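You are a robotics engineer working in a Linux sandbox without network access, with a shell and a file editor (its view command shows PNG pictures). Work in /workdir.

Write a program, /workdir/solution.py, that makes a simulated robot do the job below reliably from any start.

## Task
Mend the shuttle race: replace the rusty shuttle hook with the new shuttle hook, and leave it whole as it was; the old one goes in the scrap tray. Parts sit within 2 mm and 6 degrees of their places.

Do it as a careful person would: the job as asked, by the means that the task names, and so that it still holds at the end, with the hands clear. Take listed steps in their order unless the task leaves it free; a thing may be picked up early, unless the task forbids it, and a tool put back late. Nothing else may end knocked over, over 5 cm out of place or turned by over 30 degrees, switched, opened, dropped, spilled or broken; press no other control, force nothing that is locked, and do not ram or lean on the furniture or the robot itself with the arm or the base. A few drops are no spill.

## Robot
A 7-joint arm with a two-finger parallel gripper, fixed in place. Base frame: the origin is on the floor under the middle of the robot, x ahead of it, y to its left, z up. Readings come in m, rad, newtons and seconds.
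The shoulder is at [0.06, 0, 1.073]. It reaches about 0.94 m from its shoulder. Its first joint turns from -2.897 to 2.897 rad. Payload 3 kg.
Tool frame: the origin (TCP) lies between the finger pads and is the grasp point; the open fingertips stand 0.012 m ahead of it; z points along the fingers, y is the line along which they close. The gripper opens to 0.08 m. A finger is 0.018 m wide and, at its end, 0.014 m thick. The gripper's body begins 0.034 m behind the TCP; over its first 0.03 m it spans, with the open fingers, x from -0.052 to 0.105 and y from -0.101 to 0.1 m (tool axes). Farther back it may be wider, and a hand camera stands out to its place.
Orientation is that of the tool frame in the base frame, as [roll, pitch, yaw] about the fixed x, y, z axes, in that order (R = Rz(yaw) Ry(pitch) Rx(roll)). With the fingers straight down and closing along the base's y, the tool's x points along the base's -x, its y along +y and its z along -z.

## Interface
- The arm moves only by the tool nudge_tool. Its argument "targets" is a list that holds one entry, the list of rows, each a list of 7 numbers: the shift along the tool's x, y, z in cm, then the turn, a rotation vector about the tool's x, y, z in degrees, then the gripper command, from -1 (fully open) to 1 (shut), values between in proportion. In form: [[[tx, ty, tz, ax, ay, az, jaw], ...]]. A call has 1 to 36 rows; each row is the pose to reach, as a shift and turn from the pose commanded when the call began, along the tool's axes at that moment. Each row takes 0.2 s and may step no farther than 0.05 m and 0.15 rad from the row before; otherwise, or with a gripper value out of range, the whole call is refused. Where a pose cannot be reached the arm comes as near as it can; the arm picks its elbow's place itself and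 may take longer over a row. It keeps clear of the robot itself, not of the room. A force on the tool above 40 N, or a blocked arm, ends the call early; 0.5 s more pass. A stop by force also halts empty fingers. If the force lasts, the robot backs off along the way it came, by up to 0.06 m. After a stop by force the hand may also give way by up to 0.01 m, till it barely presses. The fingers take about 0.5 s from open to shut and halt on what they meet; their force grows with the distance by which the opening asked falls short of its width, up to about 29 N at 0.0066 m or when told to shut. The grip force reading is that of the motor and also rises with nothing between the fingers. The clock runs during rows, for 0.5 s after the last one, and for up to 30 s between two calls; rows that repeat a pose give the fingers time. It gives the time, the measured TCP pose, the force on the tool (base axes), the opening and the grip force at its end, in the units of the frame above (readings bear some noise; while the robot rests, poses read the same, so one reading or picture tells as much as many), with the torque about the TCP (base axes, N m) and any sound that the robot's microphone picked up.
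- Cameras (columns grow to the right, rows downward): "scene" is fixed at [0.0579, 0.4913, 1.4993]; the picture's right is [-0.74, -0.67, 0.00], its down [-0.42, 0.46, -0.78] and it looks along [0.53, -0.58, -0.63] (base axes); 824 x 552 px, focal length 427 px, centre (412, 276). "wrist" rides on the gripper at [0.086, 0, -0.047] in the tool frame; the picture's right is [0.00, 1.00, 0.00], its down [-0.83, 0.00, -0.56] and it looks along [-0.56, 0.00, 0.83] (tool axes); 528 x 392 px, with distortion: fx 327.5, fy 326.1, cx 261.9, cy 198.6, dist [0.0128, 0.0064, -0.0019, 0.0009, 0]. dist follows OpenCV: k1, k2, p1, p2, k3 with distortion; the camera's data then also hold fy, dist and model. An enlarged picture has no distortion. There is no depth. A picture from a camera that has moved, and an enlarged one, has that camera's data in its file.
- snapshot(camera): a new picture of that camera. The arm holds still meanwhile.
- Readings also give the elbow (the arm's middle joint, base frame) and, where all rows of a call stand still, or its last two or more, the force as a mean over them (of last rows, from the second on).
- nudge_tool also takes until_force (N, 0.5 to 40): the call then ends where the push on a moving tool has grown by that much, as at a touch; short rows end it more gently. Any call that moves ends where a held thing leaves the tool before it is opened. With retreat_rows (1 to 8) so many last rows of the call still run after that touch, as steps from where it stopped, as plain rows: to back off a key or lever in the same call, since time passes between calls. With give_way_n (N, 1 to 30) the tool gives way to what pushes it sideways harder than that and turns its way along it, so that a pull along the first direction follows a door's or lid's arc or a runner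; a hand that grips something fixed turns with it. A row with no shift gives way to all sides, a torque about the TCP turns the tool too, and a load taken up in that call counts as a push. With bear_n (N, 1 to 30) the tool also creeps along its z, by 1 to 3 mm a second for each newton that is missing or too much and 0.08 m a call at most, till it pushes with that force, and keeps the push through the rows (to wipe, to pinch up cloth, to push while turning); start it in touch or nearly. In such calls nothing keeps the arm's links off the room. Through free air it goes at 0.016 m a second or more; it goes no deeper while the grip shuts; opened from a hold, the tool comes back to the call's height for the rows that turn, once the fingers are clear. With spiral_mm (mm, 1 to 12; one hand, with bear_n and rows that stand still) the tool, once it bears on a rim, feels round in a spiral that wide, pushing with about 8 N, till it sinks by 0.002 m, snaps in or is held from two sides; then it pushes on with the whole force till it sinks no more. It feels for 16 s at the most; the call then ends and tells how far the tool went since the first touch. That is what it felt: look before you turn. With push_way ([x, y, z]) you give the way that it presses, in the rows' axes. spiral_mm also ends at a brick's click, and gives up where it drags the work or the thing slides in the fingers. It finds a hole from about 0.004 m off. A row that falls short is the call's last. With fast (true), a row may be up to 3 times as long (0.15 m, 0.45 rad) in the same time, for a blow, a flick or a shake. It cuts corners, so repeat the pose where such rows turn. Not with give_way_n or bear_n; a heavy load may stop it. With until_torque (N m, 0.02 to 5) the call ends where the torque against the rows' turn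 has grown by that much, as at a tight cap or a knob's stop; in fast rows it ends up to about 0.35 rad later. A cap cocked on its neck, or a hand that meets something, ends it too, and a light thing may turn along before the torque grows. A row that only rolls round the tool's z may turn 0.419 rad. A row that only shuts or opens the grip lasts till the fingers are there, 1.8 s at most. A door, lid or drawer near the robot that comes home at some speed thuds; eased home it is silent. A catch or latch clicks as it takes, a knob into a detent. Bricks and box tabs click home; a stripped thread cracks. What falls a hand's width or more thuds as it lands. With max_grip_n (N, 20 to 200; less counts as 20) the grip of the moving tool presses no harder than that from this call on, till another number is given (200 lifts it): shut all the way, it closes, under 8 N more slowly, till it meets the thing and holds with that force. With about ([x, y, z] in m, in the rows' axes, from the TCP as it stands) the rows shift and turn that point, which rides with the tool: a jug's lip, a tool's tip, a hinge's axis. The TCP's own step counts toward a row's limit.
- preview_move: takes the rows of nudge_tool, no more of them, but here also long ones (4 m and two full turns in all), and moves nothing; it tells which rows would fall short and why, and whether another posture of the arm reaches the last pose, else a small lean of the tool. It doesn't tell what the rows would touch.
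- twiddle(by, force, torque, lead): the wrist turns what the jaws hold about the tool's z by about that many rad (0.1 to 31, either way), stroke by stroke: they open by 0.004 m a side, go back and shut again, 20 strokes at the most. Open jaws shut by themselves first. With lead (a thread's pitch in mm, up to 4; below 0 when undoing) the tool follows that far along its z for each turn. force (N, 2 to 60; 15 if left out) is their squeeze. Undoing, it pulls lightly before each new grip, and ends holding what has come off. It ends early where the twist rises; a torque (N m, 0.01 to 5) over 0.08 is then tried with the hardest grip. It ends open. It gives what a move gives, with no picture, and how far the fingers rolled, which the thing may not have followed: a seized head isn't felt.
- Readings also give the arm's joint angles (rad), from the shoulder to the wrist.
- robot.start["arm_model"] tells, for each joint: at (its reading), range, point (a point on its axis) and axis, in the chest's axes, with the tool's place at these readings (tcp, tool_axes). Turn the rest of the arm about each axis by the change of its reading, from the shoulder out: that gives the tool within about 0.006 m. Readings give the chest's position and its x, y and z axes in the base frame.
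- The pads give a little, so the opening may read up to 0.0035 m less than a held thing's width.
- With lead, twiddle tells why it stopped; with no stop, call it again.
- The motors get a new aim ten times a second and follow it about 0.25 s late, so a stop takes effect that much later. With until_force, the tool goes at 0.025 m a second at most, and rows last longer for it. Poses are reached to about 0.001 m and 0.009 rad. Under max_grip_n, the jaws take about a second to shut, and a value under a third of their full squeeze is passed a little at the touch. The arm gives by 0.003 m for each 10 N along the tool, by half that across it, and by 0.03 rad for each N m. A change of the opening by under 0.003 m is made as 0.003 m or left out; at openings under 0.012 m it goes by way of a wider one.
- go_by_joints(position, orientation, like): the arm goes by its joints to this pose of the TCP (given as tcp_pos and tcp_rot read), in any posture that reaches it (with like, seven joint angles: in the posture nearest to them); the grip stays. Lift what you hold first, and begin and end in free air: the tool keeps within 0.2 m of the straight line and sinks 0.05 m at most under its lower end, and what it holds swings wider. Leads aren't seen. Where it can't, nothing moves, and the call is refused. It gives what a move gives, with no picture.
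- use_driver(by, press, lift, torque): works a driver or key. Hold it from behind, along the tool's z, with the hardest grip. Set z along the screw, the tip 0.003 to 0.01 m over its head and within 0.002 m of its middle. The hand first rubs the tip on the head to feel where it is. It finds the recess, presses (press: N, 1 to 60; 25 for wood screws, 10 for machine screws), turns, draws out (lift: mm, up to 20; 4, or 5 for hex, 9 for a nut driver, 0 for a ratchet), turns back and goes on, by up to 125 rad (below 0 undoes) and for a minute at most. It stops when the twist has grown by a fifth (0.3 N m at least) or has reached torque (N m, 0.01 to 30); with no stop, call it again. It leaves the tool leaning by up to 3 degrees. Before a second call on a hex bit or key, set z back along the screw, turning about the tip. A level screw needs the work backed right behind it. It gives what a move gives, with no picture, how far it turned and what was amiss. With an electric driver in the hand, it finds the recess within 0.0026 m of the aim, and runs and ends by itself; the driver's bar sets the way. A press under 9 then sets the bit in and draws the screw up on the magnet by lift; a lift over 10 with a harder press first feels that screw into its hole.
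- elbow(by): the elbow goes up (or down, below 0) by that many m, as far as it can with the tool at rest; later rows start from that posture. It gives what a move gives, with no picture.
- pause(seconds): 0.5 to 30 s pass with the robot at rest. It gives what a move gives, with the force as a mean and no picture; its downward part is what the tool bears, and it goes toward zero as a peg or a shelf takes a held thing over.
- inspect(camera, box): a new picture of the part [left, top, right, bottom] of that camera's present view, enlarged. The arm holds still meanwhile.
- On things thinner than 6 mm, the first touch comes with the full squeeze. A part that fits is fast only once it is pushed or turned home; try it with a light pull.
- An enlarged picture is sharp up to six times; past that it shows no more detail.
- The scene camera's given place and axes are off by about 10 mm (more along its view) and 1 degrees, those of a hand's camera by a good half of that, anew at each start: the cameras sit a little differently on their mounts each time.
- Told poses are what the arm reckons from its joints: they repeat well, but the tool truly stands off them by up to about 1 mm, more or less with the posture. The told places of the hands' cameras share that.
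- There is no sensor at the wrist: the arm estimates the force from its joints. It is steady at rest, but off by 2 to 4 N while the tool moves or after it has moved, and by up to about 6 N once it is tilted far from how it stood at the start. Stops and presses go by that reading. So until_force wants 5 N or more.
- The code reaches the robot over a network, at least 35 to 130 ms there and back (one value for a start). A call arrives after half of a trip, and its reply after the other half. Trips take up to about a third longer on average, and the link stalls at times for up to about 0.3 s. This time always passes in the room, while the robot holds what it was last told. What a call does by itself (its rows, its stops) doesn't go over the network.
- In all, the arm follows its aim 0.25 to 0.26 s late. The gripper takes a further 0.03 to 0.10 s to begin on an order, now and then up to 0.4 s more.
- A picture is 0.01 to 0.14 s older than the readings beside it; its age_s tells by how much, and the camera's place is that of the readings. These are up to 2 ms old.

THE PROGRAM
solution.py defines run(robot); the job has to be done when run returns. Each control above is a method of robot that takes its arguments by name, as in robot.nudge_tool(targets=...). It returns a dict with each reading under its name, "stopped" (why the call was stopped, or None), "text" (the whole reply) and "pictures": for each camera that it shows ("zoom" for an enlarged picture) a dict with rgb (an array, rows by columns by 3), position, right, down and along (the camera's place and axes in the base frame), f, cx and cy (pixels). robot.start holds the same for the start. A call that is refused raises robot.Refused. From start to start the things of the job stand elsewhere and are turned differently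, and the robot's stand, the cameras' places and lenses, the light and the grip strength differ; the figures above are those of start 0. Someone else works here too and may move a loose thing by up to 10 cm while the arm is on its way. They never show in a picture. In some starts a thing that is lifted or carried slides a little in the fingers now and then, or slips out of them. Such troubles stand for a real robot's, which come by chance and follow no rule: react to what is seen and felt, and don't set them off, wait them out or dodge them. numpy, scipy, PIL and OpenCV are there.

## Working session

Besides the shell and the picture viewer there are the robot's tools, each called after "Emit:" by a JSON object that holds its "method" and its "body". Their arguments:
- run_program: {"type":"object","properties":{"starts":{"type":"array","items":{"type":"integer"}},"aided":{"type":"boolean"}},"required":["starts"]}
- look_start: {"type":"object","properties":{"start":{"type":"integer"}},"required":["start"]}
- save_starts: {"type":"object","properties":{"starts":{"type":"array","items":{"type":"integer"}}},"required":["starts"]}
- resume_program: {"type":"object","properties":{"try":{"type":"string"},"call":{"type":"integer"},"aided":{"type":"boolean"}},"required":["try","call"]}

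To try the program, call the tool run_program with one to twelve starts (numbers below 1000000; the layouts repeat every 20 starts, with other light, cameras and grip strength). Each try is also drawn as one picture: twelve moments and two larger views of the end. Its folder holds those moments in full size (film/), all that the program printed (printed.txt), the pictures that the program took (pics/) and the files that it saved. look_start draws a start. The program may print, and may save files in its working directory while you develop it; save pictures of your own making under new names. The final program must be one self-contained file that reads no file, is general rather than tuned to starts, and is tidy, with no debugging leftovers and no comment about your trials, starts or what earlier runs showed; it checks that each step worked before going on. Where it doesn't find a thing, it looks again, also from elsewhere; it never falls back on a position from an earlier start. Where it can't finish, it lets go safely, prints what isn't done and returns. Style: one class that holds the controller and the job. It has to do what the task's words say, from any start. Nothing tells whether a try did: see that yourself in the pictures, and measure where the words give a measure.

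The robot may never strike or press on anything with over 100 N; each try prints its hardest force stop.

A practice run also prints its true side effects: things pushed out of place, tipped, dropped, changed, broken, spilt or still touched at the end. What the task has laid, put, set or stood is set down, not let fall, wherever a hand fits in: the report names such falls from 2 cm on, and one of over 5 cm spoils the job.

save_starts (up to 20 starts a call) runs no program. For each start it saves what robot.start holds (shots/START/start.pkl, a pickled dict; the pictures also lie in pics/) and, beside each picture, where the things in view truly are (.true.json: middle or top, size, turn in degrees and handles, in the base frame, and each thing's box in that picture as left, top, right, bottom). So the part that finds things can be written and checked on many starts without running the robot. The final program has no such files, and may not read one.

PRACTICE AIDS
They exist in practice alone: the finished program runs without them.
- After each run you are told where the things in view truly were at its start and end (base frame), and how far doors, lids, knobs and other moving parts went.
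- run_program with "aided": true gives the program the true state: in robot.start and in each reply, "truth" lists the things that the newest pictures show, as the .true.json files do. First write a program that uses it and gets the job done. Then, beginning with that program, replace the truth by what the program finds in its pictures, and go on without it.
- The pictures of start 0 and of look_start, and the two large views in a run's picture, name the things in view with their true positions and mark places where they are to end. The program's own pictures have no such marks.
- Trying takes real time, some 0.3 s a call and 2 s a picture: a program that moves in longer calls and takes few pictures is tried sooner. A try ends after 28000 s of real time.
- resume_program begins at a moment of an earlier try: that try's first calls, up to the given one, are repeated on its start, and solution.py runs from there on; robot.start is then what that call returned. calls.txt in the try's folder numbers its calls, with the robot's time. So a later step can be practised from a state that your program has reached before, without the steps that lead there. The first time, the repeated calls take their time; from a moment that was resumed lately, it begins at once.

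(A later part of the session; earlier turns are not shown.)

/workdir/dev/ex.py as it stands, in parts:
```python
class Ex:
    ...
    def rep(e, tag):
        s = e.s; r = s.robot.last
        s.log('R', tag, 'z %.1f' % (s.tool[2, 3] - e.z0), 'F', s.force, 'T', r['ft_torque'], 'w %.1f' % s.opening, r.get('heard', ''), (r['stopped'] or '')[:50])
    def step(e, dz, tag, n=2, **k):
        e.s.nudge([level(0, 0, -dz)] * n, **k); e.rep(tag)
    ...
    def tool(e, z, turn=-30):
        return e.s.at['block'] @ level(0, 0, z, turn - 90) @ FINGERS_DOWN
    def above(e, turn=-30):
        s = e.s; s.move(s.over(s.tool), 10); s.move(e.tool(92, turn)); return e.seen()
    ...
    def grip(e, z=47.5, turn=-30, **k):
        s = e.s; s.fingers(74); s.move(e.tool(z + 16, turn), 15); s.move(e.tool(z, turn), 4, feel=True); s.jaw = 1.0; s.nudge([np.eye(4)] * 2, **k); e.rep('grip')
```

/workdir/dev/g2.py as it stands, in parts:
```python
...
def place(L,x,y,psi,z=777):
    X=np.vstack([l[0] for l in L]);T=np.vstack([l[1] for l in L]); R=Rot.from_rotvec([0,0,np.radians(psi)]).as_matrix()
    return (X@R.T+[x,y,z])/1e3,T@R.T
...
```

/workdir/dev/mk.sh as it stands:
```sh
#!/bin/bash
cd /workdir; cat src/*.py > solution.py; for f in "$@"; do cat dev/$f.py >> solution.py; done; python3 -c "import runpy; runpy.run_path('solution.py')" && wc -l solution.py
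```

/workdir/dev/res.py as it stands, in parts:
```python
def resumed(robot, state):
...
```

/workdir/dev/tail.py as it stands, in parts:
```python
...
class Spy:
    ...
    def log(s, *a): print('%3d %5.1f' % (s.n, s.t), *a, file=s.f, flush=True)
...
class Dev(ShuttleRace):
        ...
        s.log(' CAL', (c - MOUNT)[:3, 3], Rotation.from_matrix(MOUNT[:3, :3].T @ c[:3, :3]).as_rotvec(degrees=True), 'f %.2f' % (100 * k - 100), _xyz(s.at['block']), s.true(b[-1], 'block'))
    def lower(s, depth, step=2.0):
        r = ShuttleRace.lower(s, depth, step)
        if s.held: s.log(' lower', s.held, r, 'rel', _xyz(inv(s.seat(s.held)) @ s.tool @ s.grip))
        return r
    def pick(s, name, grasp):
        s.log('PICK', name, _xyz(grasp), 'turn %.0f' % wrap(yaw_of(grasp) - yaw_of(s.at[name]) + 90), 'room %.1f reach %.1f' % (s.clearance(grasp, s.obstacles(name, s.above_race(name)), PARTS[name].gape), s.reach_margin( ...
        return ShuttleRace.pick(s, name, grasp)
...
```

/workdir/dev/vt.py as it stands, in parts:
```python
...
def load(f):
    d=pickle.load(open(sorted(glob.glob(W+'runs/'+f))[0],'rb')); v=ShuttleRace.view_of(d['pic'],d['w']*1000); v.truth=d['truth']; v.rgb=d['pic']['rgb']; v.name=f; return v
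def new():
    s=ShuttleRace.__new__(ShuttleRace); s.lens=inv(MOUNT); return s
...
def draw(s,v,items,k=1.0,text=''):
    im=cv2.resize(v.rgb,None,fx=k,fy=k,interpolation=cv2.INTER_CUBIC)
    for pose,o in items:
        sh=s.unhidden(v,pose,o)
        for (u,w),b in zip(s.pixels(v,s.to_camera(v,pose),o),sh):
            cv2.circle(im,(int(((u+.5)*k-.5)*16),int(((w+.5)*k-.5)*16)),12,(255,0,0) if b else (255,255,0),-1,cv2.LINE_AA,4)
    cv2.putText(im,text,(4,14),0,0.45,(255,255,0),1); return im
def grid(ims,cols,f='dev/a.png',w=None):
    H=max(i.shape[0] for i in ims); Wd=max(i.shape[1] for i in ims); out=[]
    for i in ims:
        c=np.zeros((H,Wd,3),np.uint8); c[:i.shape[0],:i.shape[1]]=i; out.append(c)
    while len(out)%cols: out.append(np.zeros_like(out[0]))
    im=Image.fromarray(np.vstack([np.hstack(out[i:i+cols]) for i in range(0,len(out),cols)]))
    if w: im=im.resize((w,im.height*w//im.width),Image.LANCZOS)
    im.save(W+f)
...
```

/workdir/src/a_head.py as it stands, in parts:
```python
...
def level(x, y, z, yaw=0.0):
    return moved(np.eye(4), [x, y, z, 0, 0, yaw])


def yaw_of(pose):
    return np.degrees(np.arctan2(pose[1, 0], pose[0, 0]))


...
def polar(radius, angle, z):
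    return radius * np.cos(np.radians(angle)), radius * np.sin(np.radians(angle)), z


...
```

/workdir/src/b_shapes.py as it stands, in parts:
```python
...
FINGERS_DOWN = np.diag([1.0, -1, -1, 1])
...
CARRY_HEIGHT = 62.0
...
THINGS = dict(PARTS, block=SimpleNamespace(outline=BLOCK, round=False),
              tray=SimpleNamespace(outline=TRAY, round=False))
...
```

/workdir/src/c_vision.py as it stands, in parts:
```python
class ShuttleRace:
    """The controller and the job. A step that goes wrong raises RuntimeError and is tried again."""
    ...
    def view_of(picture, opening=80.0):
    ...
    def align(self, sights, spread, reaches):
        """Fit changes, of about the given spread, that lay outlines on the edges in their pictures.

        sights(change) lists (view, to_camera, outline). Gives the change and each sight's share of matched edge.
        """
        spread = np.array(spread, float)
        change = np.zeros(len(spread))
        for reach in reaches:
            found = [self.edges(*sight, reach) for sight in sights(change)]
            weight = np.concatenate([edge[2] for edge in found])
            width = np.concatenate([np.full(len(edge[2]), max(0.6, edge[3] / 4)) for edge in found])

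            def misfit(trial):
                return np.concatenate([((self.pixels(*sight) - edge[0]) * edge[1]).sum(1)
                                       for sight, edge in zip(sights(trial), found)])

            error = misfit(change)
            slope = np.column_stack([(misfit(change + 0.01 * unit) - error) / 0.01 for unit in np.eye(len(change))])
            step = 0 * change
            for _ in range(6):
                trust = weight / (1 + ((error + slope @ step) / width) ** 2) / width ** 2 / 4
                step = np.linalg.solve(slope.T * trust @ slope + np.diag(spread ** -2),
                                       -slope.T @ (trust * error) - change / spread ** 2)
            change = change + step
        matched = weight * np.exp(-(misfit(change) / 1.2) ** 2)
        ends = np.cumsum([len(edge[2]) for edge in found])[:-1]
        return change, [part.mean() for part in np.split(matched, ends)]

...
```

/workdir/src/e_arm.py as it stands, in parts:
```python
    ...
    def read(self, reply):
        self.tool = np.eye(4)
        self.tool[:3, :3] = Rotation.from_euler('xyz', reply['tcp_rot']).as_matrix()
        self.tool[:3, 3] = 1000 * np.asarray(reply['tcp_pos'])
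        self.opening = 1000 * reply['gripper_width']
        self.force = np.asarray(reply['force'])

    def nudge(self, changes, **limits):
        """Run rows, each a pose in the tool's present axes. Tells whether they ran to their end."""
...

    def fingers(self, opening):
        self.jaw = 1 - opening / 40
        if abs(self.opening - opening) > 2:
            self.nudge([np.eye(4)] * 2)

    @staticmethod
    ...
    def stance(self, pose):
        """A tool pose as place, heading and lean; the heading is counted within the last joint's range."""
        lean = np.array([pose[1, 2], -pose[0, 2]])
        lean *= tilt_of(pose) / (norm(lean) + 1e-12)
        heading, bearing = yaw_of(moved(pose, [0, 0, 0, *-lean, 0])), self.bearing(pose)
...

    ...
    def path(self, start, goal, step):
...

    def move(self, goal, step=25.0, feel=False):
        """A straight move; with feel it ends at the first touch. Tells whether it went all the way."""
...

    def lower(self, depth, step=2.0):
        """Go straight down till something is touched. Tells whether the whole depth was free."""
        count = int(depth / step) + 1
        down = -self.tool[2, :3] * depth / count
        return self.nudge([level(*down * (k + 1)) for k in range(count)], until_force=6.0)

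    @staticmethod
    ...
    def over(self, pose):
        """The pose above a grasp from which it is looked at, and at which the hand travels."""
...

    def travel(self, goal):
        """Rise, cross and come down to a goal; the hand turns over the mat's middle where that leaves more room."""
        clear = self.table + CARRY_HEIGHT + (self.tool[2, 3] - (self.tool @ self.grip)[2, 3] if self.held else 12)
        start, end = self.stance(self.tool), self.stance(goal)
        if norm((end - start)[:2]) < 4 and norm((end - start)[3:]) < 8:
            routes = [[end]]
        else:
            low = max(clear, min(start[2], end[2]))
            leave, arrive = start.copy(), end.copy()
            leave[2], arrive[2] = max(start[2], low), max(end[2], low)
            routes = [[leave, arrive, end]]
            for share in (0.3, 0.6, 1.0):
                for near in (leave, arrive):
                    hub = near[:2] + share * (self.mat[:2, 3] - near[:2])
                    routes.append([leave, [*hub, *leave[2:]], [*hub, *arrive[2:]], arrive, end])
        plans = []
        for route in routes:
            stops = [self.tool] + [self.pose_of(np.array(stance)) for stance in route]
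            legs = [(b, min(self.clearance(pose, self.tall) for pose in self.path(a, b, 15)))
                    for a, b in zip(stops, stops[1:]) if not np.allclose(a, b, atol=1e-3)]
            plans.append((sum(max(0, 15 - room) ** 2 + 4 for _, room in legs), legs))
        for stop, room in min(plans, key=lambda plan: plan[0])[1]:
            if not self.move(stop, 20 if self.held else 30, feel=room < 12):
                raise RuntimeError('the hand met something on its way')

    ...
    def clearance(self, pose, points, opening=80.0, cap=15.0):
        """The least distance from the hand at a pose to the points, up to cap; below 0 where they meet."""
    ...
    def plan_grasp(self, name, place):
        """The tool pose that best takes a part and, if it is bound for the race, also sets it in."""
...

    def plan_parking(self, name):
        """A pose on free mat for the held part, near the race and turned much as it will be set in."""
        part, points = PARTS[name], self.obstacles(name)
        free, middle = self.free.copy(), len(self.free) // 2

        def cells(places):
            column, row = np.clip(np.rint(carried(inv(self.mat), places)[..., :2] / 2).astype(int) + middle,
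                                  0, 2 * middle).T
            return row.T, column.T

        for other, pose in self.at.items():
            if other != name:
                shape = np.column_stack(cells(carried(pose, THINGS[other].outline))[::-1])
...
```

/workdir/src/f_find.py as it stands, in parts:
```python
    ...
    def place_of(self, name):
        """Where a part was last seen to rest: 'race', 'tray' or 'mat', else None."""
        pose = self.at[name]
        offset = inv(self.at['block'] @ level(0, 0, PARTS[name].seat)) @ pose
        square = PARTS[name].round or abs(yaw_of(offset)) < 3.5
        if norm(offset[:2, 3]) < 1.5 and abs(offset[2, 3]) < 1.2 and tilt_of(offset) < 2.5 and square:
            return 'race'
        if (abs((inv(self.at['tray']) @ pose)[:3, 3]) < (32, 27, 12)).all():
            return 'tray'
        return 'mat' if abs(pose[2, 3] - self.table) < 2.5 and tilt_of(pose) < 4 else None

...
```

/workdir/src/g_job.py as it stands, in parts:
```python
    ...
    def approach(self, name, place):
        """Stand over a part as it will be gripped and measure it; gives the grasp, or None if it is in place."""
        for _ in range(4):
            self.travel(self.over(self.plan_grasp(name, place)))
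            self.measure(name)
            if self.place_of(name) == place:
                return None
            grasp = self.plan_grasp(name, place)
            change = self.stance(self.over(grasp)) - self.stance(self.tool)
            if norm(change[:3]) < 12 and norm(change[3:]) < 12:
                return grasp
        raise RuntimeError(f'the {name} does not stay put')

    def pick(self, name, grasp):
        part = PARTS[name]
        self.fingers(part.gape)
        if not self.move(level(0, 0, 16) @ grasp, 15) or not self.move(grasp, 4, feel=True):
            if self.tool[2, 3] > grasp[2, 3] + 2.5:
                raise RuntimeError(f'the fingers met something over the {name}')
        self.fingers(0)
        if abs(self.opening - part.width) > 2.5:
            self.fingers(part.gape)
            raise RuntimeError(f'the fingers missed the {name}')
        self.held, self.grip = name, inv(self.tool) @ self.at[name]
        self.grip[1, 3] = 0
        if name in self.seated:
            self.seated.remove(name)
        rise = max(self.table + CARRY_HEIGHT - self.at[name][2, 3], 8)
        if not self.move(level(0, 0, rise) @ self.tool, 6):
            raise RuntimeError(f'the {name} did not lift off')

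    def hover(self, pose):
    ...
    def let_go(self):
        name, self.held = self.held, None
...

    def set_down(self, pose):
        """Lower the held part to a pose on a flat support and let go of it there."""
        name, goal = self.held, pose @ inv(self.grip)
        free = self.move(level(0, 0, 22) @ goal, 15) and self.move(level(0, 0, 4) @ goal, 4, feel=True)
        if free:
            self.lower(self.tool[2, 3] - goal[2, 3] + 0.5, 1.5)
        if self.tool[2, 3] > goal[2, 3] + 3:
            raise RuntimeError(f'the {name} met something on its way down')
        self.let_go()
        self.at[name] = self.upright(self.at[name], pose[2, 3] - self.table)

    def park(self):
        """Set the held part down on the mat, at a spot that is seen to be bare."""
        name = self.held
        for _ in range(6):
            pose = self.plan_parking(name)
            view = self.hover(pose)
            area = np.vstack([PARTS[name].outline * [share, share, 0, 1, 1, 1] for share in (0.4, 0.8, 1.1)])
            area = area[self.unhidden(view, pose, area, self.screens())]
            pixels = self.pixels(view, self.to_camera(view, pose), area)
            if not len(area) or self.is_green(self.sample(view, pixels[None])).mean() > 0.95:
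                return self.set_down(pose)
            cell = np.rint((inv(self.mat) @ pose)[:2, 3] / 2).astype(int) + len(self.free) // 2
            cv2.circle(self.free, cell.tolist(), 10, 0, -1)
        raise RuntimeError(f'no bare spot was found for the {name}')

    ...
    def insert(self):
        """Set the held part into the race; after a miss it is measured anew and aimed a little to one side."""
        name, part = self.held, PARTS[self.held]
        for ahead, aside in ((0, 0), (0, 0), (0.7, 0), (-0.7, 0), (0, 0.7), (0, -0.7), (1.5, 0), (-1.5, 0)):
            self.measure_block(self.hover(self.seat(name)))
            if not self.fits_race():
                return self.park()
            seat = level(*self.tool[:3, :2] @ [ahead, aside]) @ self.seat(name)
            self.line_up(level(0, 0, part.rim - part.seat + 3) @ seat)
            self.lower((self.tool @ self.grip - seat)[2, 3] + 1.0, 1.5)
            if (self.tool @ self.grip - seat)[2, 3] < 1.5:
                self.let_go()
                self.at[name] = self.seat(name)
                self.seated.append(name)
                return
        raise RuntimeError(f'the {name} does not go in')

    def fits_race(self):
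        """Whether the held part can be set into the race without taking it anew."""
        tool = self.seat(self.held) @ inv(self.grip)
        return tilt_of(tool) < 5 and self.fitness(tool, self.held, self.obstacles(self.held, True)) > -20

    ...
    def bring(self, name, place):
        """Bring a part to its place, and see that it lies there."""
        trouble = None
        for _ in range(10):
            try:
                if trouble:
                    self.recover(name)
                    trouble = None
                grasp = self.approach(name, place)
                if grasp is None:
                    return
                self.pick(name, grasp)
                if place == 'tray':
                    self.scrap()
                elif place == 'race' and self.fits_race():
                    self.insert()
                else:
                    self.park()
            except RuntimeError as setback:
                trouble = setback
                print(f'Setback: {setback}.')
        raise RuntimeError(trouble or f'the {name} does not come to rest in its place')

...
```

```bash
cd /workdir; grep -vE "nudge|look|spot" runs/026_start11/log.txt | sed 's/np.float64//g' | cut -c1-100
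```

```text
  1  83.6 R lift z 47.7 F [ -0.4   2.2 -11.6] T [0.09, -0.07, -0.01] w 56.6  
  2  85.2 R bump z 48.2 F [  0.2  -0.3 -16.8] T [-0.01, -0.06, 0.04] w 56.6  
  3  86.8 R bump z 48.7 F [  0.3  -0.5 -17.5] T [0.03, -0.02, 0.01] w 56.6  
  4  88.3 R bump z 48.5 F [ -0.4  -0.6 -17.6] T [0.02, -0.09, 0.05] w 56.6  
  5  90.1 R jerk 6 z 53.3 F [ -1.6  -0.4 -18.1] T [0.1, -0.1, -0.02] w 56.6  
  6  91.9 R jerk 10 z 53.6 F [ -1.2  -0.3 -17.1] T [0.03, 0.01, 0.02] w 56.6  
  6  91.9 STUCK
  7  92.6 ===== 0
 13  99.6 R touch z 57.1 F [-2.2 -0.8  0.5] T [0.02, -0.2, -0.02] w 37.7  
 14 101.8 R bear+give z 56.3 F [-2.9 -4.1 29.5] T [0.03, -0.28, -0.05] w 37.9  
 15 102.9 R up z 56.7 F [-2.5  1.7  3.8] T [0.13, -0.28, 0.04] w 37.9  
 18 105.3 SEEN [0.1 -0.1 34.1 y0.0 t0.0] [0.0 -0.2 34.2 y-0.0 t0.2] 
 22 110.9 R grip z 47.4 F [-1.6  0.6  0.9] T [-0.04, -0.17, 0.02] w 57.1  
 23 112.1 R full z 47.5 F [-2.  0.  1.] T [0.01, -0.23, 0.03] w 56.7  
 24 113.3 R lift z 47.5 F [-1.8  2.9 -7.7] T [0.1, -0.25, 0.02] w 56.7  
 25 114.9 R bump z 51.6 F [-1.7  1.9 -0.3] T [-0.17, -0.16, 0.13] w 56.7 pop 
 25 114.9 ===== 1
 31 122.7 R touch z 57.7 F [-1.4 -0.9  1.9] T [0.03, -0.07, -0.01] w 37.7  
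 32 124.9 R bear+give z 56.2 F [-1.6 -2.3 29.4] T [-0.07, -0.11, -0.02] w 37.8 snap 
 33 126.0 R up z 56.4 F [-0.7  3.2  2.7] T [0.1, -0.1, -0.02] w 37.9  
 36 128.4 SEEN [0.2 -0.2 34.3 y0.0 t0.0] [0.3 -0.4 34.4 y-0.0 t0.1] 
 40 133.9 R grip z 47.4 F [-1.1 -0.9  0.8] T [0.15, -0.1, 0.03] w 56.8  
 41 134.7 R full z 47.5 F [-1.2 -0.6  0.9] T [0.05, -0.13, 0.04] w 56.6  
 42 135.9 R lift z 47.5 F [-0.9  2.8 -6.9] T [0.13, -0.13, 0.04] w 56.6  
 43 137.4 R bump z 47.9 F [ -1.2  -4.2 -11.9] T [0.08, -0.06, -0.02] w 56.6  
 44 139.0 R bump z 47.8 F [ -0.9  -1.  -12.8] T [0.13, -0.13, -0.01] w 56.6  
 45 140.6 R bump z 47.8 F [ -1.2  -2.4 -12.9] T [0.16, -0.2, -0.01] w 56.6  
 46 142.3 R jerk 6 z 47.8 F [ -1.4  -0.5 -12.5] T [0.16, -0.11, 0.06] w 56.6  
 47 144.1 R jerk 10 z 52.4 F [-1.2 -0.7 -0.4] T [0.15, -0.04, 0.07] w 56.6 pop 
 47 144.1 ===== 2
 53 151.8 R touch z 57.5 F [-0.8 -0.3  1.6] T [0.04, -0.06, 0.05] w 38.5  
 54 154.0 R bear+give z 56.3 F [-1.1 -2.2 29.2] T [-0.03, -0.13, -0.05] w 38.5 snap 
 55 155.2 R up z 56.3 F [0.4 3.5 3.3] T [0.14, 0.01, -0.09] w 38.8  
 58 157.5 SEEN [-0.2 -0.2 34.4 y-0.0 t0.0] [-0.1 -0.4 34.6 y0.0 t0.2] 
 62 163.2 R grip z 47.3 F [-1.5  0.6  0. ] T [-0.03, -0.22, -0.01] w 57.1  
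 63 164.4 R full z 47.3 F [-1.9  0.6  0. ] T [-0.04, -0.24, -0.02] w 56.8  
 64 165.6 R lift z 47.3 F [-1.7  4.7 -9.9] T [0.05, -0.24, -0.02] w 56.8  
 65 167.2 R bump z 48.0 F [ -1.7  -1.9 -14.4] T [0.07, -0.11, -0.03] w 56.7  
 66 168.8 R bump z 47.8 F [ -0.6  -0.5 -13.1] T [0.03, -0.02, 0.02] w 56.7  
 67 170.3 R bump z 47.8 F [ -1.3   0.  -14.1] T [-0.04, -0.08, 0.01] w 56.7  
 68 172.9 R jerk 6 z 50.3 F [-1.6  0.7 -0.1] T [-0.1, -0.19, 0.08] w 56.7 pop 
 68 172.9 ===== 3
 74 181.3 R touch z 57.6 F [-0.9 -1.4  2.7] T [0.05, -0.12, 0.08] w 37.7  
 75 183.4 R bear+give z 56.1 F [-0.5 -3.7 28.8] T [-0.16, -0.16, 0.03] w 37.8 snap 
 76 184.6 R up z 56.5 F [-0.9  2.1  3.2] T [0.08, -0.16, 0.07] w 37.9  
 79 187.0 SEEN [-0.1 -0.2 34.1 y-0.0 t0.0] [-0.1 -0.2 34.2 y-0.0 t0.1] 
 83 192.6 R grip z 46.8 F [-2.  -3.2  2.5] T [-0.07, -0.02, -0.02] w 56.8  
 84 193.8 R full z 46.8 F [-2.1 -3.6  2.4] T [-0.21, 0.06, -0.04] w 56.7  
 85 195.0 R lift z 46.8 F [-2.9  0.7 -9.7] T [-0.2, 0.08, -0.04] w 56.7  
 86 196.7 R bump z 52.7 F [-1.4 -1.  -0.7] T [0.09, 0.0, 0.05] w 56.7 pop 
 86 196.7 ===== 4
 92 205.2 R touch z 57.5 F [-0.7 -0.9  2.7] T [0.04, -0.07, 0.01] w 37.7  
 93 207.3 R bear+give z 56.1 F [-0.1 -4.3 29. ] T [-0.14, -0.04, -0.04] w 37.7 snap 
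 94 208.5 R up z 56.3 F [-0.9  2.3  3.2] T [0.03, -0.15, -0.01] w 37.9  
 97 210.8 SEEN [-0.5 -0.2 34.4 y0.0 t0.0] [-0.7 -0.4 34.7 y-0.0 t0.2] 
101 216.4 R grip z 47.5 F [-1.1  0.1  0.2] T [-0.09, -0.22, 0.13] w 57.1  
102 217.2 R full z 47.5 F [-1.4 -0.1  0.1] T [-0.08, -0.2, 0.13] w 56.8  
103 218.4 R lift z 47.6 F [-1.3  3.  -8. ] T [-0.02, -0.21, 0.12] w 56.8  
104 219.9 R bump z 51.9 F [-0.8  0.5  0.4] T [-0.02, -0.06, 0.15] w 56.8 pop 
104 219.9 ===== 5
110 230.0 R touch z 57.5 F [-1.2 -1.6  2.6] T [0.09, 0.01, 0.02] w 37.8  
111 232.2 R bear+give z 56.3 F [-1.3 -2.7 30. ] T [-0.08, -0.05, 0.0] w 37.8 snap 
112 233.3 R up z 56.2 F [-0.7  1.6  3.1] T [0.07, -0.01, -0.09] w 37.9  
115 235.7 SEEN [-0.2 -0.7 34.5 y-0.0 t0.0] [-0.0 -0.9 34.8 y0.0 t0.2] 
119 241.2 R grip z 47.3 F [ 0.4 -2.2  0.1] T [-0.04, -0.07, 0.01] w 57.3  
120 242.5 R full z 47.3 F [ 0.4 -2.3  0.1] T [-0.05, -0.1, 0.02] w 57.0  
121 243.7 R lift z 47.3 F [ 1.3 -0.5 -9.5] T [-0.02, -0.11, 0.0] w 57.0  
122 245.2 R bump z 47.9 F [ -0.8  -2.4 -13.7] T [0.0, 0.01, -0.01] w 56.8  
123 246.8 R bump z 47.9 F [ -0.5  -0.9 -12.2] T [0.02, -0.03, 0.02] w 56.8  
124 248.4 R bump z 47.9 F [ -0.2  -2.1 -12.1] T [-0.04, 0.04, 0.06] w 56.8  
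125 250.2 R jerk 6 z 47.9 F [  0.3  -1.5 -12.8] T [-0.1, 0.12, 0.06] w 56.8  
126 251.9 R jerk 10 z 50.6 F [  1.1  -1.6 -16.6] T [0.09, 0.12, -0.03] w 56.8  
126 251.9 STUCK
```

```bash
cd /workdir; cat > dev/e1.py <<'EOF'
def run(robot):
    s = resumed(robot, '018_start11/state55.pkl'); e = Ex(s); s.jaw = 1.0
    heard = lambda: s.robot.last.get('heard', '')
    up = lambda *zs, **k: s.nudge([level(0, 0, -z) for z in zs], **k)
    def pull_free():
        up(1.2, 2.4, 3.6); e.rep('lift')
        if s.force[2] > -4: return
        for r in (1.5, 2.5, 4):
            s.nudge([level(*polar(r, a, 0)) for a in range(0, 361, 30)] + [np.eye(4)]); e.rep('circle %.1f' % r)
            if 'pop' in heard(): return
            if s.force[2] > -8: up(1)
        s.log('STUCK'); up(-3.6)
    def press(turn):
        s.fingers(38); s.move(e.tool(61, turn), 10); s.lower(5, 1.5); e.rep('touch')
        e.step(0, 'bear+give', 8, bear_n=30, give_way_n=3)
        up(5, 10, 16)
    pull_free()
    for k, turn in enumerate((-30, 10, 30, -10, -50, 50)):
        s.log('=====', k)
        s.move(level(0, 0, 48.5 - (s.tool[2, 3] - s.table)) @ s.tool, 1.5, feel=True); s.fingers(74); s.move(level(0, 0, 14) @ s.tool, 10)
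        e.above(turn); press(turn); e.above(turn); e.grip(turn=turn, max_grip_n=20); s.nudge([np.eye(4)], max_grip_n=200); pull_free()
EOF
dev/mk.sh tail res ex e1
```

```text
1113 solution.py
```

Emit:
{"method": "resume_program", "body": {"try": "runs/022_start11", "call": 64, "aided": false}}

```text
start 11: the program ran to its end; ended at 300 s after 146 calls; force stops 0; side effects: race ring is still touched; picture: runs/027_start11/film.png
truly, at the start (base frame, m): race block middle [0.118, 0.701, 0.804], turned 93.0 degrees; new shuttle hook middle [0.253, 0.655, 0.784], turned -87.0 degrees; race ring middle [0.118, 0.701, 0.816], turned 93.0 degrees; bobbin case middle [0.106, 0.7, 0.823], turned 93.0 degrees; rusty shuttle hook middle [0.114, 0.7, 0.82], turned 93.0 degrees; race scrap top [0.151, 0.547, 0.781], turned -30.0 degrees; scrap tray middle [0.151, 0.547, 0.787], turned -30.0 degrees; thread spool middle [-0.006, 0.566, 0.809], turned -88.0 degrees; thread spool middle [-0.054, 0.518, 0.809], turned -9.0 degrees; thread spool middle [-0.006, 0.614, 0.809], turned -136.0 degrees; thread spool middle [-0.054, 0.566, 0.809], turned -171.0 degrees; spool rack middle [-0.03, 0.59, 0.798], turned -90.0 degrees
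truly, at the end (base frame, m): race block middle [0.125, 0.702, 0.804], turned 92.0 degrees; new shuttle hook middle [0.253, 0.655, 0.784], turned -87.0 degrees; green bobbin middle [0.097, 0.598, 0.783], turned 64.0 degrees; race ring middle [0.125, 0.702, 0.816], turned 93.0 degrees; bobbin case middle [0.197, 0.757, 0.785], turned 93.0 degrees; rusty shuttle hook middle [0.121, 0.702, 0.82], turned 92.0 degrees; race scrap top [0.151, 0.547, 0.781], turned -30.0 degrees; thread spool middle [-0.006, 0.662, 0.809], turned 18.0 degrees; scrap tray middle [0.151, 0.547, 0.787], turned -30.0 degrees; thread spool middle [-0.006, 0.566, 0.809], turned -88.0 degrees; spool rack middle [-0.03, 0.59, 0.798], turned -90.0 degrees; thread spool middle [-0.054, 0.566, 0.809], turned -171.0 degrees; thread spool middle [-0.054, 0.518, 0.809], turned -9.0 degrees; button dish middle [-0.15, 0.76, 0.79], turned -90.0 degrees; leaflet middle [0.181, 1.088, 0.908], turned 90.0 degrees; pattern weight middle [-0.1, 1.05, 0.794], turned -70.0 degrees
```

```bash
cd /workdir; grep -vE "nudge|look|spot|touch" runs/027_start11/log.txt | sed 's/np.float64//g' | cut -c1-100
```

```text
  1  83.6 R lift z 47.7 F [-0.3  3.  -9.5] T [0.06, -0.07, -0.02] w 56.6  
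  2  87.0 R circle 1.5 z 47.9 F [ -2.4  -1.4 -10.9] T [0.08, -0.05, -0.07] w 56.6  
  3  90.4 R circle 2.5 z 47.8 F [ -0.1   0.1 -14.8] T [0.01, -0.19, 0.02] w 56.6  
  4  93.7 R circle 4.0 z 47.9 F [  0.4  -1.2 -12.5] T [-0.01, -0.04, -0.09] w 56.6  
  4  93.7 STUCK
  5  94.5 ===== 0
 11 101.3 SEEN [0.1 -0.1 34.1 y0.0 t0.0] [0.0 -0.3 34.2 y-0.0 t0.2] 
 15 107.7 R bear+give z 56.2 F [-1.  -3.7 30.6] T [0.01, -0.07, -0.02] w 37.9  
 19 111.2 SEEN [0.1 -0.1 34.1 y0.0 t0.0] [0.0 -0.2 34.2 y-0.0 t0.1] 
 23 116.8 R grip z 47.2 F [-1.8  0.   0.7] T [0.14, -0.3, 0.02] w 57.1  
 25 119.3 R lift z 47.2 F [-1.7  2.8 -7.3] T [0.23, -0.32, 0.03] w 56.8  
 26 122.7 R circle 1.5 z 47.2 F [-0.6 -2.  -9.7] T [0.18, -0.26, 0.02] w 56.8  
 27 126.0 R circle 2.5 z 47.6 F [ -1.7   2.3 -10. ] T [0.1, -0.35, -0.01] w 56.6  
 28 129.4 R circle 4.0 z 47.9 F [ 2.5 -1.2 -9.5] T [0.07, -0.2, 0.03] w 56.6  
 28 129.4 STUCK
 29 130.2 ===== 1
 35 137.5 SEEN [0.3 -0.2 34.3 y0.0 t0.0] [0.3 -0.4 34.4 y-0.0 t0.1] 
 39 143.8 R bear+give z 56.5 F [-1.8 -1.9 29.4] T [-0.15, -0.18, -0.03] w 37.7  
 43 147.3 SEEN [0.3 -0.2 34.3 y-0.0 t0.0] [0.3 -0.4 34.5 y-0.0 t0.2] 
 47 152.9 R grip z 47.3 F [-1.3 -0.1  0.2] T [0.01, -0.1, 0.0] w 56.8  
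 49 154.9 R lift z 47.4 F [-1.1  2.6 -5.8] T [-0.01, -0.1, -0.02] w 56.6  
 50 158.2 R circle 1.5 z 47.5 F [-1.   1.4 -7.6] T [-0.05, -0.07, 0.01] w 56.6  
 52 162.4 R circle 2.5 z 47.8 F [ -1.8   2.4 -13.8] T [0.08, -0.08, 0.01] w 56.6  
 53 165.8 R circle 4.0 z 53.6 F [ 1.2 -2.   4.7] T [0.03, -0.47, 0.11] w 56.6 pop 
 53 165.8 ===== 2
 59 173.0 SEEN [0.2 -0.1 35.0 y0.0 t0.0] [0.4 -0.4 35.4 y0.0 t0.2] 
 63 179.4 R bear+give z 56.4 F [-0.1 -3.4 30.6] T [-0.1, -0.12, -0.01] w 38.4 snap 
 67 183.1 SEEN [-0.0 -0.1 34.2 y-0.0 t0.0] [0.1 -0.3 34.4 y0.0 t0.2] 
 71 188.5 R grip z 47.9 F [-0.5 -3.5  0.2] T [-0.05, -0.18, -0.05] w 56.8  
 73 190.9 R lift z 47.9 F [ 0.4 -1.8 -7. ] T [-0.03, -0.17, -0.03] w 56.6  
 74 194.3 R circle 1.5 z 47.9 F [ -1.4  -0.9 -12.1] T [-0.04, -0.14, -0.04] w 56.6  
 75 197.6 R circle 2.5 z 48.0 F [ -2.8   1.2 -14.5] T [0.1, -0.12, -0.03] w 56.6  
 76 201.0 R circle 4.0 z 48.0 F [  0.    1.5 -13.7] T [0.04, -0.16, -0.09] w 56.6  
 76 201.0 STUCK
 77 201.8 ===== 3
 83 208.2 SEEN [-0.2 -0.2 34.2 y-0.0 t0.0] [-0.2 -0.4 34.3 y-0.0 t0.1] 
 87 214.6 R bear+give z 56.1 F [-1.3 -4.  31.4] T [-0.05, 0.0, 0.03] w 37.9  
 91 218.1 SEEN [0.1 -0.0 33.9 y0.0 t0.0] [0.0 -0.1 34.0 y-0.0 t0.1] 
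 95 223.7 R grip z 46.8 F [-1.7 -0.5  0.5] T [0.07, -0.24, 0.04] w 57.0  
 97 226.1 R lift z 46.8 F [-1.5  2.3 -7.5] T [0.16, -0.23, 0.04] w 56.8  
 98 229.5 R circle 1.5 z 46.9 F [-2.5 -3.6 -7.9] T [0.12, -0.15, 0.02] w 56.8  
100 233.6 R circle 2.5 z 47.4 F [ -0.4   1.7 -12.2] T [0.12, -0.03, 0.04] w 56.6  
101 237.0 R circle 4.0 z 47.9 F [  2.7  -0.5 -11.5] T [0.15, -0.18, -0.11] w 56.6  
101 237.0 STUCK
102 237.8 ===== 4
108 244.7 SEEN [0.2 -0.1 34.1 y0.0 t0.0] [0.1 -0.2 34.2 y-0.0 t0.2] 
112 251.2 R bear+give z 56.2 F [-1.7 -2.8 29.6] T [0.01, 0.11, -0.05] w 38.6  
116 254.7 SEEN [0.2 -0.2 34.1 y0.0 t0.0] [0.0 -0.3 34.3 y0.0 t0.3] 
120 260.3 R grip z 47.3 F [1.7 1.1 0.7] T [0.07, -0.04, 0.09] w 57.3  
122 262.7 R lift z 47.4 F [ 2.5  4.6 -3.9] T [0.2, -0.18, 0.09] w 56.8  
122 262.7 ===== 5
128 271.7 SEEN [-0.1 -0.7 34.5 y-0.0 t0.0] [0.0 -0.8 34.7 y0.0 t0.2] 
132 278.0 R bear+give z 56.4 F [-1.5 -3.1 30.5] T [-0.05, -0.04, -0.03] w 37.9  
136 281.6 SEEN [-0.1 -0.1 34.3 y-0.0 t0.0] [0.0 -0.2 34.5 y0.0 t0.2] 
140 287.2 R grip z 46.8 F [-0.5 -2.9  1. ] T [-0.08, -0.1, -0.07] w 57.3  
142 289.1 R lift z 46.8 F [ 0.5 -0.1 -8.2] T [-0.13, -0.29, -0.09] w 57.0  
143 292.5 R circle 1.5 z 47.0 F [  0.5  -2.5 -10.7] T [-0.01, 0.02, -0.08] w 57.0  
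144 295.9 R circle 2.5 z 47.1 F [ -0.3   1.3 -10. ] T [0.07, -0.07, -0.03] w 56.8  
145 299.3 R circle 4.0 z 47.7 F [ -2.7   2.8 -11.7] T [0.14, -0.14, 0.02] w 56.7  
145 299.3 STUCK
```

```bash
cd /workdir; python3 - <<'EOF'
import re
def sub(f, a, b):
    s = open(f).read(); assert s.count(a) == 1, (f, a, s.count(a)); open(f, 'w').write(s.replace(a, b))
E, G, C = 'src/e_arm.py', 'src/g_job.py', 'src/c_vision.py'
sub(E, "        self.force = np.asarray(reply['force'])\n", "        self.force = np.asarray(reply['force'])\n        self.heard = str(reply.get('heard'))\n")
sub(E, """        self.jaw = 1 - opening / 40
        if abs(self.opening - opening) > 2:
            self.nudge([np.eye(4)] * 2)
""", """        self.jaw = 1 - opening / 40
        if abs(self.opening - opening) > 2:
            self.nudge([np.eye(4)] * 2, **limits)
""")
sub(E, "def fingers(self, opening):", "def fingers(self, opening, **limits):")
sub(E, """    def lower(self, depth, step=2.0):
        \"\"\"Go straight down till something is touched. Tells whether the whole depth was free.\"\"\"
        count = int(depth / step) + 1
        down = -self.tool[2, :3] * depth / count
        return self.nudge([level(*down * (k + 1)) for k in range(count)], until_force=6.0)
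""", """    def rise(self, height, step, **limits):
        \"\"\"Go straight up, or down, from the pose last commanded.\"\"\"
        count = int(abs(height) / step) + 1
        return self.nudge([level(*self.tool[2, :3] * height * (k + 1) / count) for k in range(count)], **limits)

    def lower(self, depth, step=1.5):
        \"\"\"Go straight down till something is touched. Tells whether the whole depth was free.\"\"\"
        return self.rise(-depth, step, until_force=6.0)
""")
sub(E, "min(self.clearance(pose, self.tall) for pose", "min(self.clearance(pose, self.tall, self.opening) for pose")
sub(G, """        self.fingers(0)
        if abs(self.opening - part.width) > 2.5:
            self.fingers(part.gape)
            raise RuntimeError(f'the fingers missed the {name}')
        self.held, self.grip = name, inv(self.tool) @ self.at[name]
        self.grip[1, 3] = 0
        if name in self.seated:
            self.seated.remove(name)
        rise = max(self.table + CARRY_HEIGHT - self.at[name][2, 3], 8)
        if not self.move(level(0, 0, rise) @ self.tool, 6):
            raise RuntimeError(f'the {name} did not lift off')
""", """        self.fingers(0, max_grip_n=20)
        if abs(self.opening - part.width) > 2.5:
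            self.fingers(part.gape)
            raise RuntimeError(f'the fingers missed the {name}')
        self.held, self.grip = name, inv(self.tool) @ self.at[name]
        self.grip[1, 3] = 0
        if not self.pull_free():
            self.let_go()
            raise RuntimeError(f'the {name} does not come off')
        if name in self.seated:
            self.seated.remove(name)
        if not self.rise(max(self.table + CARRY_HEIGHT - (self.tool @ self.grip)[2, 3], 2), 6):
            raise RuntimeError(f'the {name} did not lift off')

    def pull_free(self):
        \"\"\"Lift the held part a little, and put it back if the block comes with it. Tells whether it is free.\"\"\"
        unloaded = self.force[2]
        for _ in range(3):
            self.rise(8.5, 1.5, max_grip_n=200)
            if unloaded - self.force[2] < 9:
                return True
            self.rise(-8.5, 3)
        return False
""")
sub(G, "if (self.tool @ self.grip - seat)[2, 3] < 1.5:", "if (self.tool @ self.grip - seat)[2, 3] < 2.5:")
sub(G, "+ 0.5, 1.5)", "+ 0.5)")
sub(G, "+ 1.0, 1.5)", "+ 1.0)")
sub(G, """    def fits_race(self):""", """    def press_ring(self):
        \"\"\"Push the ring home with both fingertips. Tells whether it snapped in.\"\"\"
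        ring = self.at['race ring']
        self.fingers(38)
        for _ in range(2):
            self.move(level(*ring[:2, 3], ring[2, 3] + 27, yaw_of(self.tool)) @ FINGERS_DOWN, 10)
            self.lower(5)
            self.nudge([np.eye(4)] * 8, bear_n=30, give_way_n=3)
            snapped = 'snap' in self.heard
            self.rise(24, 6)
            if snapped:
                return True
        return False

    def fits_race(self):""")
sub(G, """                if grasp is None:
                    return
                self.pick(name, grasp)
""", """                if self.place_of(name) == place and ((name, place) != ('race ring', 'race') or self.press_ring()):
                    return
                self.pick(name, grasp)
""")
sub(G, """            if self.place_of(name) == place:
                return None
            grasp = self.plan_grasp(name, place)
            change = self.stance(self.over(grasp)) - self.stance(self.tool)
            if norm(change[:3]) < 12 and norm(change[3:]) < 12:
""", """            grasp = self.plan_grasp(name, place)
            change = self.stance(self.over(grasp)) - self.stance(self.tool)
            if self.place_of(name) == place or max(norm(change[:3]), norm(change[3:])) < 12:
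""")
sub(G, "; gives the grasp, or None if it is in place.", "; gives the grasp.")
sub('src/f_find.py', "abs(offset[2, 3]) < 1.2", "abs(offset[2, 3]) < 1.9")
sub(G, """        for _ in range(6):
            pose = self.plan_parking(name)
""", """        name, free = self.held, self.free.copy()
        for _ in range(6):
            pose = self.plan_parking(name, free.copy())
""")
sub(G, """        name = self.held
        name, free""", "        name, free")
sub(G, "len(self.free) // 2\n            cv2.circle(self.free,", "len(free) // 2\n            cv2.circle(free,")
sub(E, "def plan_parking(self, name):", "def plan_parking(self, name, free):")
sub(E, "free, middle = self.free.copy(), len(self.free) // 2", "middle = len(free) // 2")
sub('dev/tail.py', "def lower(s, depth, step=2.0)", "def lower(s, depth, step=1.5)")
EOF
dev/mk.sh tail
```

```text
1083 solution.py
```

Emit:
{"method": "run_program", "body": {"starts": [11], "aided": true}}

```text
start 11: the program ran to its end; ended at 309 s after 186 calls; force stops 0; side effects: none; picture: runs/028_start11/film.png
truly, at the start (base frame, m): race block middle [0.118, 0.701, 0.804], turned 93.0 degrees; new shuttle hook middle [0.253, 0.655, 0.784], turned -87.0 degrees; race ring middle [0.118, 0.701, 0.816], turned 93.0 degrees; bobbin case middle [0.106, 0.7, 0.823], turned 93.0 degrees; rusty shuttle hook middle [0.114, 0.7, 0.82], turned 93.0 degrees; race scrap top [0.151, 0.547, 0.781], turned -30.0 degrees; scrap tray middle [0.151, 0.547, 0.787], turned -30.0 degrees; thread spool middle [-0.006, 0.566, 0.809], turned -88.0 degrees; thread spool middle [-0.054, 0.518, 0.809], turned -9.0 degrees; thread spool middle [-0.006, 0.614, 0.809], turned -136.0 degrees; thread spool middle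 [-0.054, 0.566, 0.809], turned -171.0 degrees; spool rack middle [-0.03, 0.59, 0.798], turned -90.0 degrees
truly, at the end (base frame, m): race block middle [0.118, 0.7, 0.804], turned 93.0 degrees; new shuttle hook middle [0.253, 0.655, 0.784], turned -87.0 degrees; green bobbin middle [0.225, 0.534, 0.783], turned 93.0 degrees; race ring middle [0.201, 0.614, 0.782], turned 18.0 degrees; bobbin case middle [0.197, 0.752, 0.785], turned 92.0 degrees; rusty shuttle hook middle [0.146, 0.547, 0.788], turned 95.0 degrees; race scrap top [0.151, 0.547, 0.781], turned -31.0 degrees; scrap tray middle [0.151, 0.547, 0.787], turned -31.0 degrees; thread spool middle [-0.006, 0.566, 0.809], turned -88.0 degrees; thread spool middle [-0.006, 0.614, 0.809], turned -136.0 degrees; thread spool middle [-0.006, 0.662, 0.809], turned 18.0 degrees; thread spool middle [-0.054, 0.518, 0.809], turned -9.0 degrees; thread spool middle [-0.054, 0.566, 0.809], turned -171.0 degrees; thread spool middle [-0.054, 0.614, 0.809], turned -127.0 degrees; spool rack middle [-0.03, 0.59, 0.798], turned -90.0 degrees; thread spool middle [-0.054, 0.662, 0.809], turned 135.0 degrees
Setback: the rusty hook is not where it was.
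Setback: the rusty hook is not where it was.
Setback: the rusty hook is not where it was.
Setback: the rusty hook is not where it was.
Setback: the rusty hook is not where it was.
Setback: the rusty hook is not where it was.
Setback: the rusty hook is not where it was.
Setback: the rusty hook is not where it was.
Setback: the rusty hook is not where it was.
Stopped: the rusty hook is not where it was. Not done: rusty hook to the tray, new hook to the race, race ring to the race, bobbin to the race, bobbin case to the race
calls 186 pics 61 robot s 309 real s 338
```

```bash
cd /workdir; grep -E "pop|snap|click|thud" runs/028_start11/log.txt | cut -c1-150; sed -n '/BRING rusty/,$p' runs/028_start11/log.txt | grep -v nudge | head -40 | cut -c1-200
```

```text
 26  32.2    nudge 6 [-0.02  0.01 -8.5   0.    0.    0.    1.  ]  -> [117.  701.1 842.4] F [-1.3, -1.0, -1.8] w 23.7  pop
 61  79.4    nudge 6 [ 0.02 -0.01 -8.5   0.    0.    0.    1.  ]  -> [117.  699.8 832. ] F [-0.6, 0.0, -1.8] w 56.7  pop
 71  92.5 BRING rusty hook tray
 73  96.4   look [116.7 699.6 877.2 y-6.2 t0.2]
 73  96.4  spot 73 block 20 [117.2 701.0 777.2 y93.4 t0.0] m 0.76 rel [0.1 -0.2 0.4 y0.0 t0.0] TRUE [118.0 700.0 777.0 y93.0 t0]
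 73  96.4  spot 73 rusty hook 20 [117.9 700.9 813.4 y93.6 t0.0] m 0.72 rel [-0.1 -0.7 36.2 y0.2 t0.0] TRUE [118.2 700.2 813.0 y93.0 t0]
 73  96.4 PICK rusty hook [117.9 700.9 832.4 y-6.4 t0.0] turn -10 room 14.3 reach 103.4
 81 107.8   look [148.9 547.1 856.4 y-6.4 t0.2]
 81 107.8  hold 81 rusty hook grip [ 0.17 -0.19 18.75] change [ 0.13 -0.19  0.29] [-0.03  0.1   1.01] m 0.54 [149.1 547.2 837.6 y92.6 t0.1] TRUE [149.2 546.2 836.0 y93.0 t2]
 82 107.8   look [148.8 547.2 856.5 y-6.4 t0.2]
 82 107.8  spot 82 tray 25 [149.9 547.3 776.8 y-30.7 t0.0] m 0.61  TRUE [151.0 547.0 777.0 y-30.0 t0]
 82 107.8 SET rusty hook [149.3 546.8 780.7 y93.6 t0.0] room 9.6 reach 110.0
 85 112.4  lower rusty hook False rel [-155.4 -23.5 -31.8 y0.2 t0.4]
 89 116.7   look [149.7 547.8 861.4 y3.5 t0.5]
 89 116.7  spot 89 rusty hook 20 [149.8 548.3 780.6 y97.9 t0.0] m 0.37  TRUE [150.2 547.4 781.0 y95.0 t0]
 89 116.7 PRINT Setback: the rusty hook is not where it was.
 89 116.7 RECOVER rusty hook
 93 124.1   look [176.5 573.5 1088.4 y-101.6 t0.2]
 95 125.2   look [198.8 527.0 1089.2 y-101.4 t0.3]
 97 126.5   look [138.7 540.0 1088.4 y-101.5 t0.4]
 99 127.9   look [187.4 621.9 1088.3 y-101.5 t0.4]
 99 127.9  spot 93 block 230 [117.6 700.8 776.7 y93.2 t0.0] m 0.80 rel [-0.3 -0.4 -0.6 y-0.3 t0.0] TRUE [118.0 700.0 777.0 y93.0 t0]
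 99 127.9  spot 95 block 230 [117.9 700.7 776.6 y93.3 t0.0] m 0.78 rel [-0.3 -0.7 -0.6 y-0.1 t0.0] TRUE [118.0 700.0 777.0 y93.0 t0]
 99 127.9  spot 93 tray 230 [150.0 548.0 776.7 y-30.3 t0.0] m 0.95  TRUE [151.0 547.0 777.0 y-31.0 t0]
 99 127.9  spot 95 tray 230 [150.4 548.1 776.7 y-30.5 t0.0] m 0.89  TRUE [151.0 547.0 777.0 y-31.0 t0]
 99 127.9  spot 93 rusty hook 230 [148.9 548.3 776.7 y92.5 t0.0] m 0.69  TRUE [150.2 547.4 781.0 y95.0 t0]
 99 127.9  spot 95 rusty hook 230 [149.0 549.0 776.7 y90.9 t0.0] m 0.69  TRUE [150.2 547.4 781.0 y95.0 t0]
 99 127.9  spot 97 rusty hook 230 [148.9 548.9 776.7 y93.3 t0.0] m 0.66  TRUE [150.2 547.4 781.0 y95.0 t0]
 99 127.9  spot 93 rusty hook 40 [149.1 547.7 780.7 y92.9 t0.0] m 0.71  TRUE [150.2 547.4 781.0 y95.0 t0]
 99 127.9  spot 95 rusty hook 40 [149.5 547.7 780.7 y91.4 t0.0] m 0.70  TRUE [150.2 547.4 781.0 y95.0 t0]
 99 127.9  spot 97 rusty hook 40 [148.6 548.0 780.6 y91.2 t0.0] m 0.66  TRUE [150.2 547.4 781.0 y95.0 t0]
 99 127.9  spot 93 rusty hook 55 [117.5 709.3 800.7 y-60.8 t0.0] m 0.00 rel [8.5 -0.4 24.0 y-154.0 t0.0] TRUE [150.2 547.4 781.0 y95.0 t0]
 99 127.9  spot 95 rusty hook 55 [116.6 703.4 800.7 y164.9 t0.0] m 0.00 rel [2.6 0.8 24.0 y71.7 t0.0] TRUE [150.2 547.4 781.0 y95.0 t0]
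 99 127.9  spot 97 rusty hook 55 [118.6 709.8 800.7 y-61.7 t0.0] m 0.00 rel [9.0 -1.5 24.0 y-154.9 t0.0] TRUE [150.2 547.4 781.0 y95.0 t0]
 99 127.9  spot 93 rusty hook 10 [118.5 701.0 812.7 y-59.9 t0.0] m 0.00 rel [0.2 -1.0 36.0 y-153.1 t0.0] TRUE [150.2 547.4 781.0 y95.0 t0]
 99 127.9  spot 95 rusty hook 10 [118.9 694.7 812.7 y165.0 t0.0] m 0.00 rel [-6.1 -1.0 36.0 y71.9 t0.0] TRUE [150.2 547.4 781.0 y95.0 t0]
 99 127.9  spot 97 rusty hook 10 [116.3 694.4 812.7 y152.0 t0.0] m 0.00 rel [-6.3 1.6 36.0 y58.8 t0.0] TRUE [150.2 547.4 781.0 y95.0 t0]
 99 127.9  spot 93 rusty hook 15 [116.1 692.4 817.7 y139.2 t0.0] m 0.00 rel [-8.3 1.9 41.0 y46.1 t0.0] TRUE [150.2 547.4 781.0 y95.0 t0]
 99 127.9  spot 95 rusty hook 15 [119.5 691.1 817.7 y166.6 t0.0] m 0.00 rel [-9.8 -1.4 41.0 y73.4 t0.0] TRUE [150.2 547.4 781.0 y95.0 t0]
 99 127.9  spot 97 rusty hook 15 [117.1 691.1 817.7 y158.9 t0.0] m 0.00 rel [-9.6 0.9 41.0 y65.7 t0.0] TRUE [150.2 547.4 781.0 y95.0 t0]
101 141.9   look [148.8 550.4 861.6 y-79.4 t0.4]
101 141.9  spot 101 rusty hook 20 [148.4 549.2 776.7 y93.7 t0.0] m 0.47  TRUE [150.2 547.4 781.0 y95.0 t0]
```

```bash
cd /workdir; cat runs/028_start11/pics/$(ls runs/028_start11/pics | grep json | sed -n 5p) | head -c 600; echo; cat > dev/show.py <<'EOF'
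import sys,json; sys.path.insert(0,'/workdir/dev')
from vt import *
def views(run):
    run=sorted(glob.glob(W+'runs/'+run))[0]
    d=pickle.load(open(run+'/meta.pkl','rb')); fs=sorted(glob.glob(run+'/pics/*_zoom.json')); out={}
    for r,f in zip(d['meta'],fs[-len(d['meta']):]):
        out[r['n']]=(r,f)
    return d,out
def get(out,n):
    r,f=out[n]; p=json.load(open(f)); p['rgb']=np.array(Image.open(f[:-4]+'png').convert('RGB'))
    v=ShuttleRace.view_of(p,r['opening']); v.rgb=p['rgb']; v.truth=r['truth']; v.rec=r; v.n=n
    s=new(); s.lens=r['lens']; s.table=r['table']; s.held=r['held']; s.grip=r['grip']; s.at=dict(r['at']); s.seated=list(r['seated']); s.tool=v.tool; s.opening=r['opening']
    return s,v
if __name__=='__main__':
    d,out=views(sys.argv[1]); ims=[]
    for a in sys.argv[2:]:
        raw=a.endswith('r'); s,v=get(out,int(a.rstrip('r')))
        ims.append(draw(s,v,[] if raw else [(p,THINGS[n].outline) for n,p,m in v.rec['fits'] if m>0.05],1.0,a+' '+' '.join('%.2f'%m for n,p,m in v.rec['fits'][:4])))
    grid(ims,2 if len(ims)>1 else 1)
EOF
python3 dev/show.py '028*' 81r 81 89r 89 && echo ok
```

```text
{"position": [0.1814, 0.4427, 1.1393], "right": [-0.98, 0.1991, -0.0008], "down": [0.1636, 0.8076, 0.5666], "along": [0.1134, 0.5551, -0.824], "f": 328.5, "cx": 262.4, "cy": 198.2, "age_s": 0.03}
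ok
```

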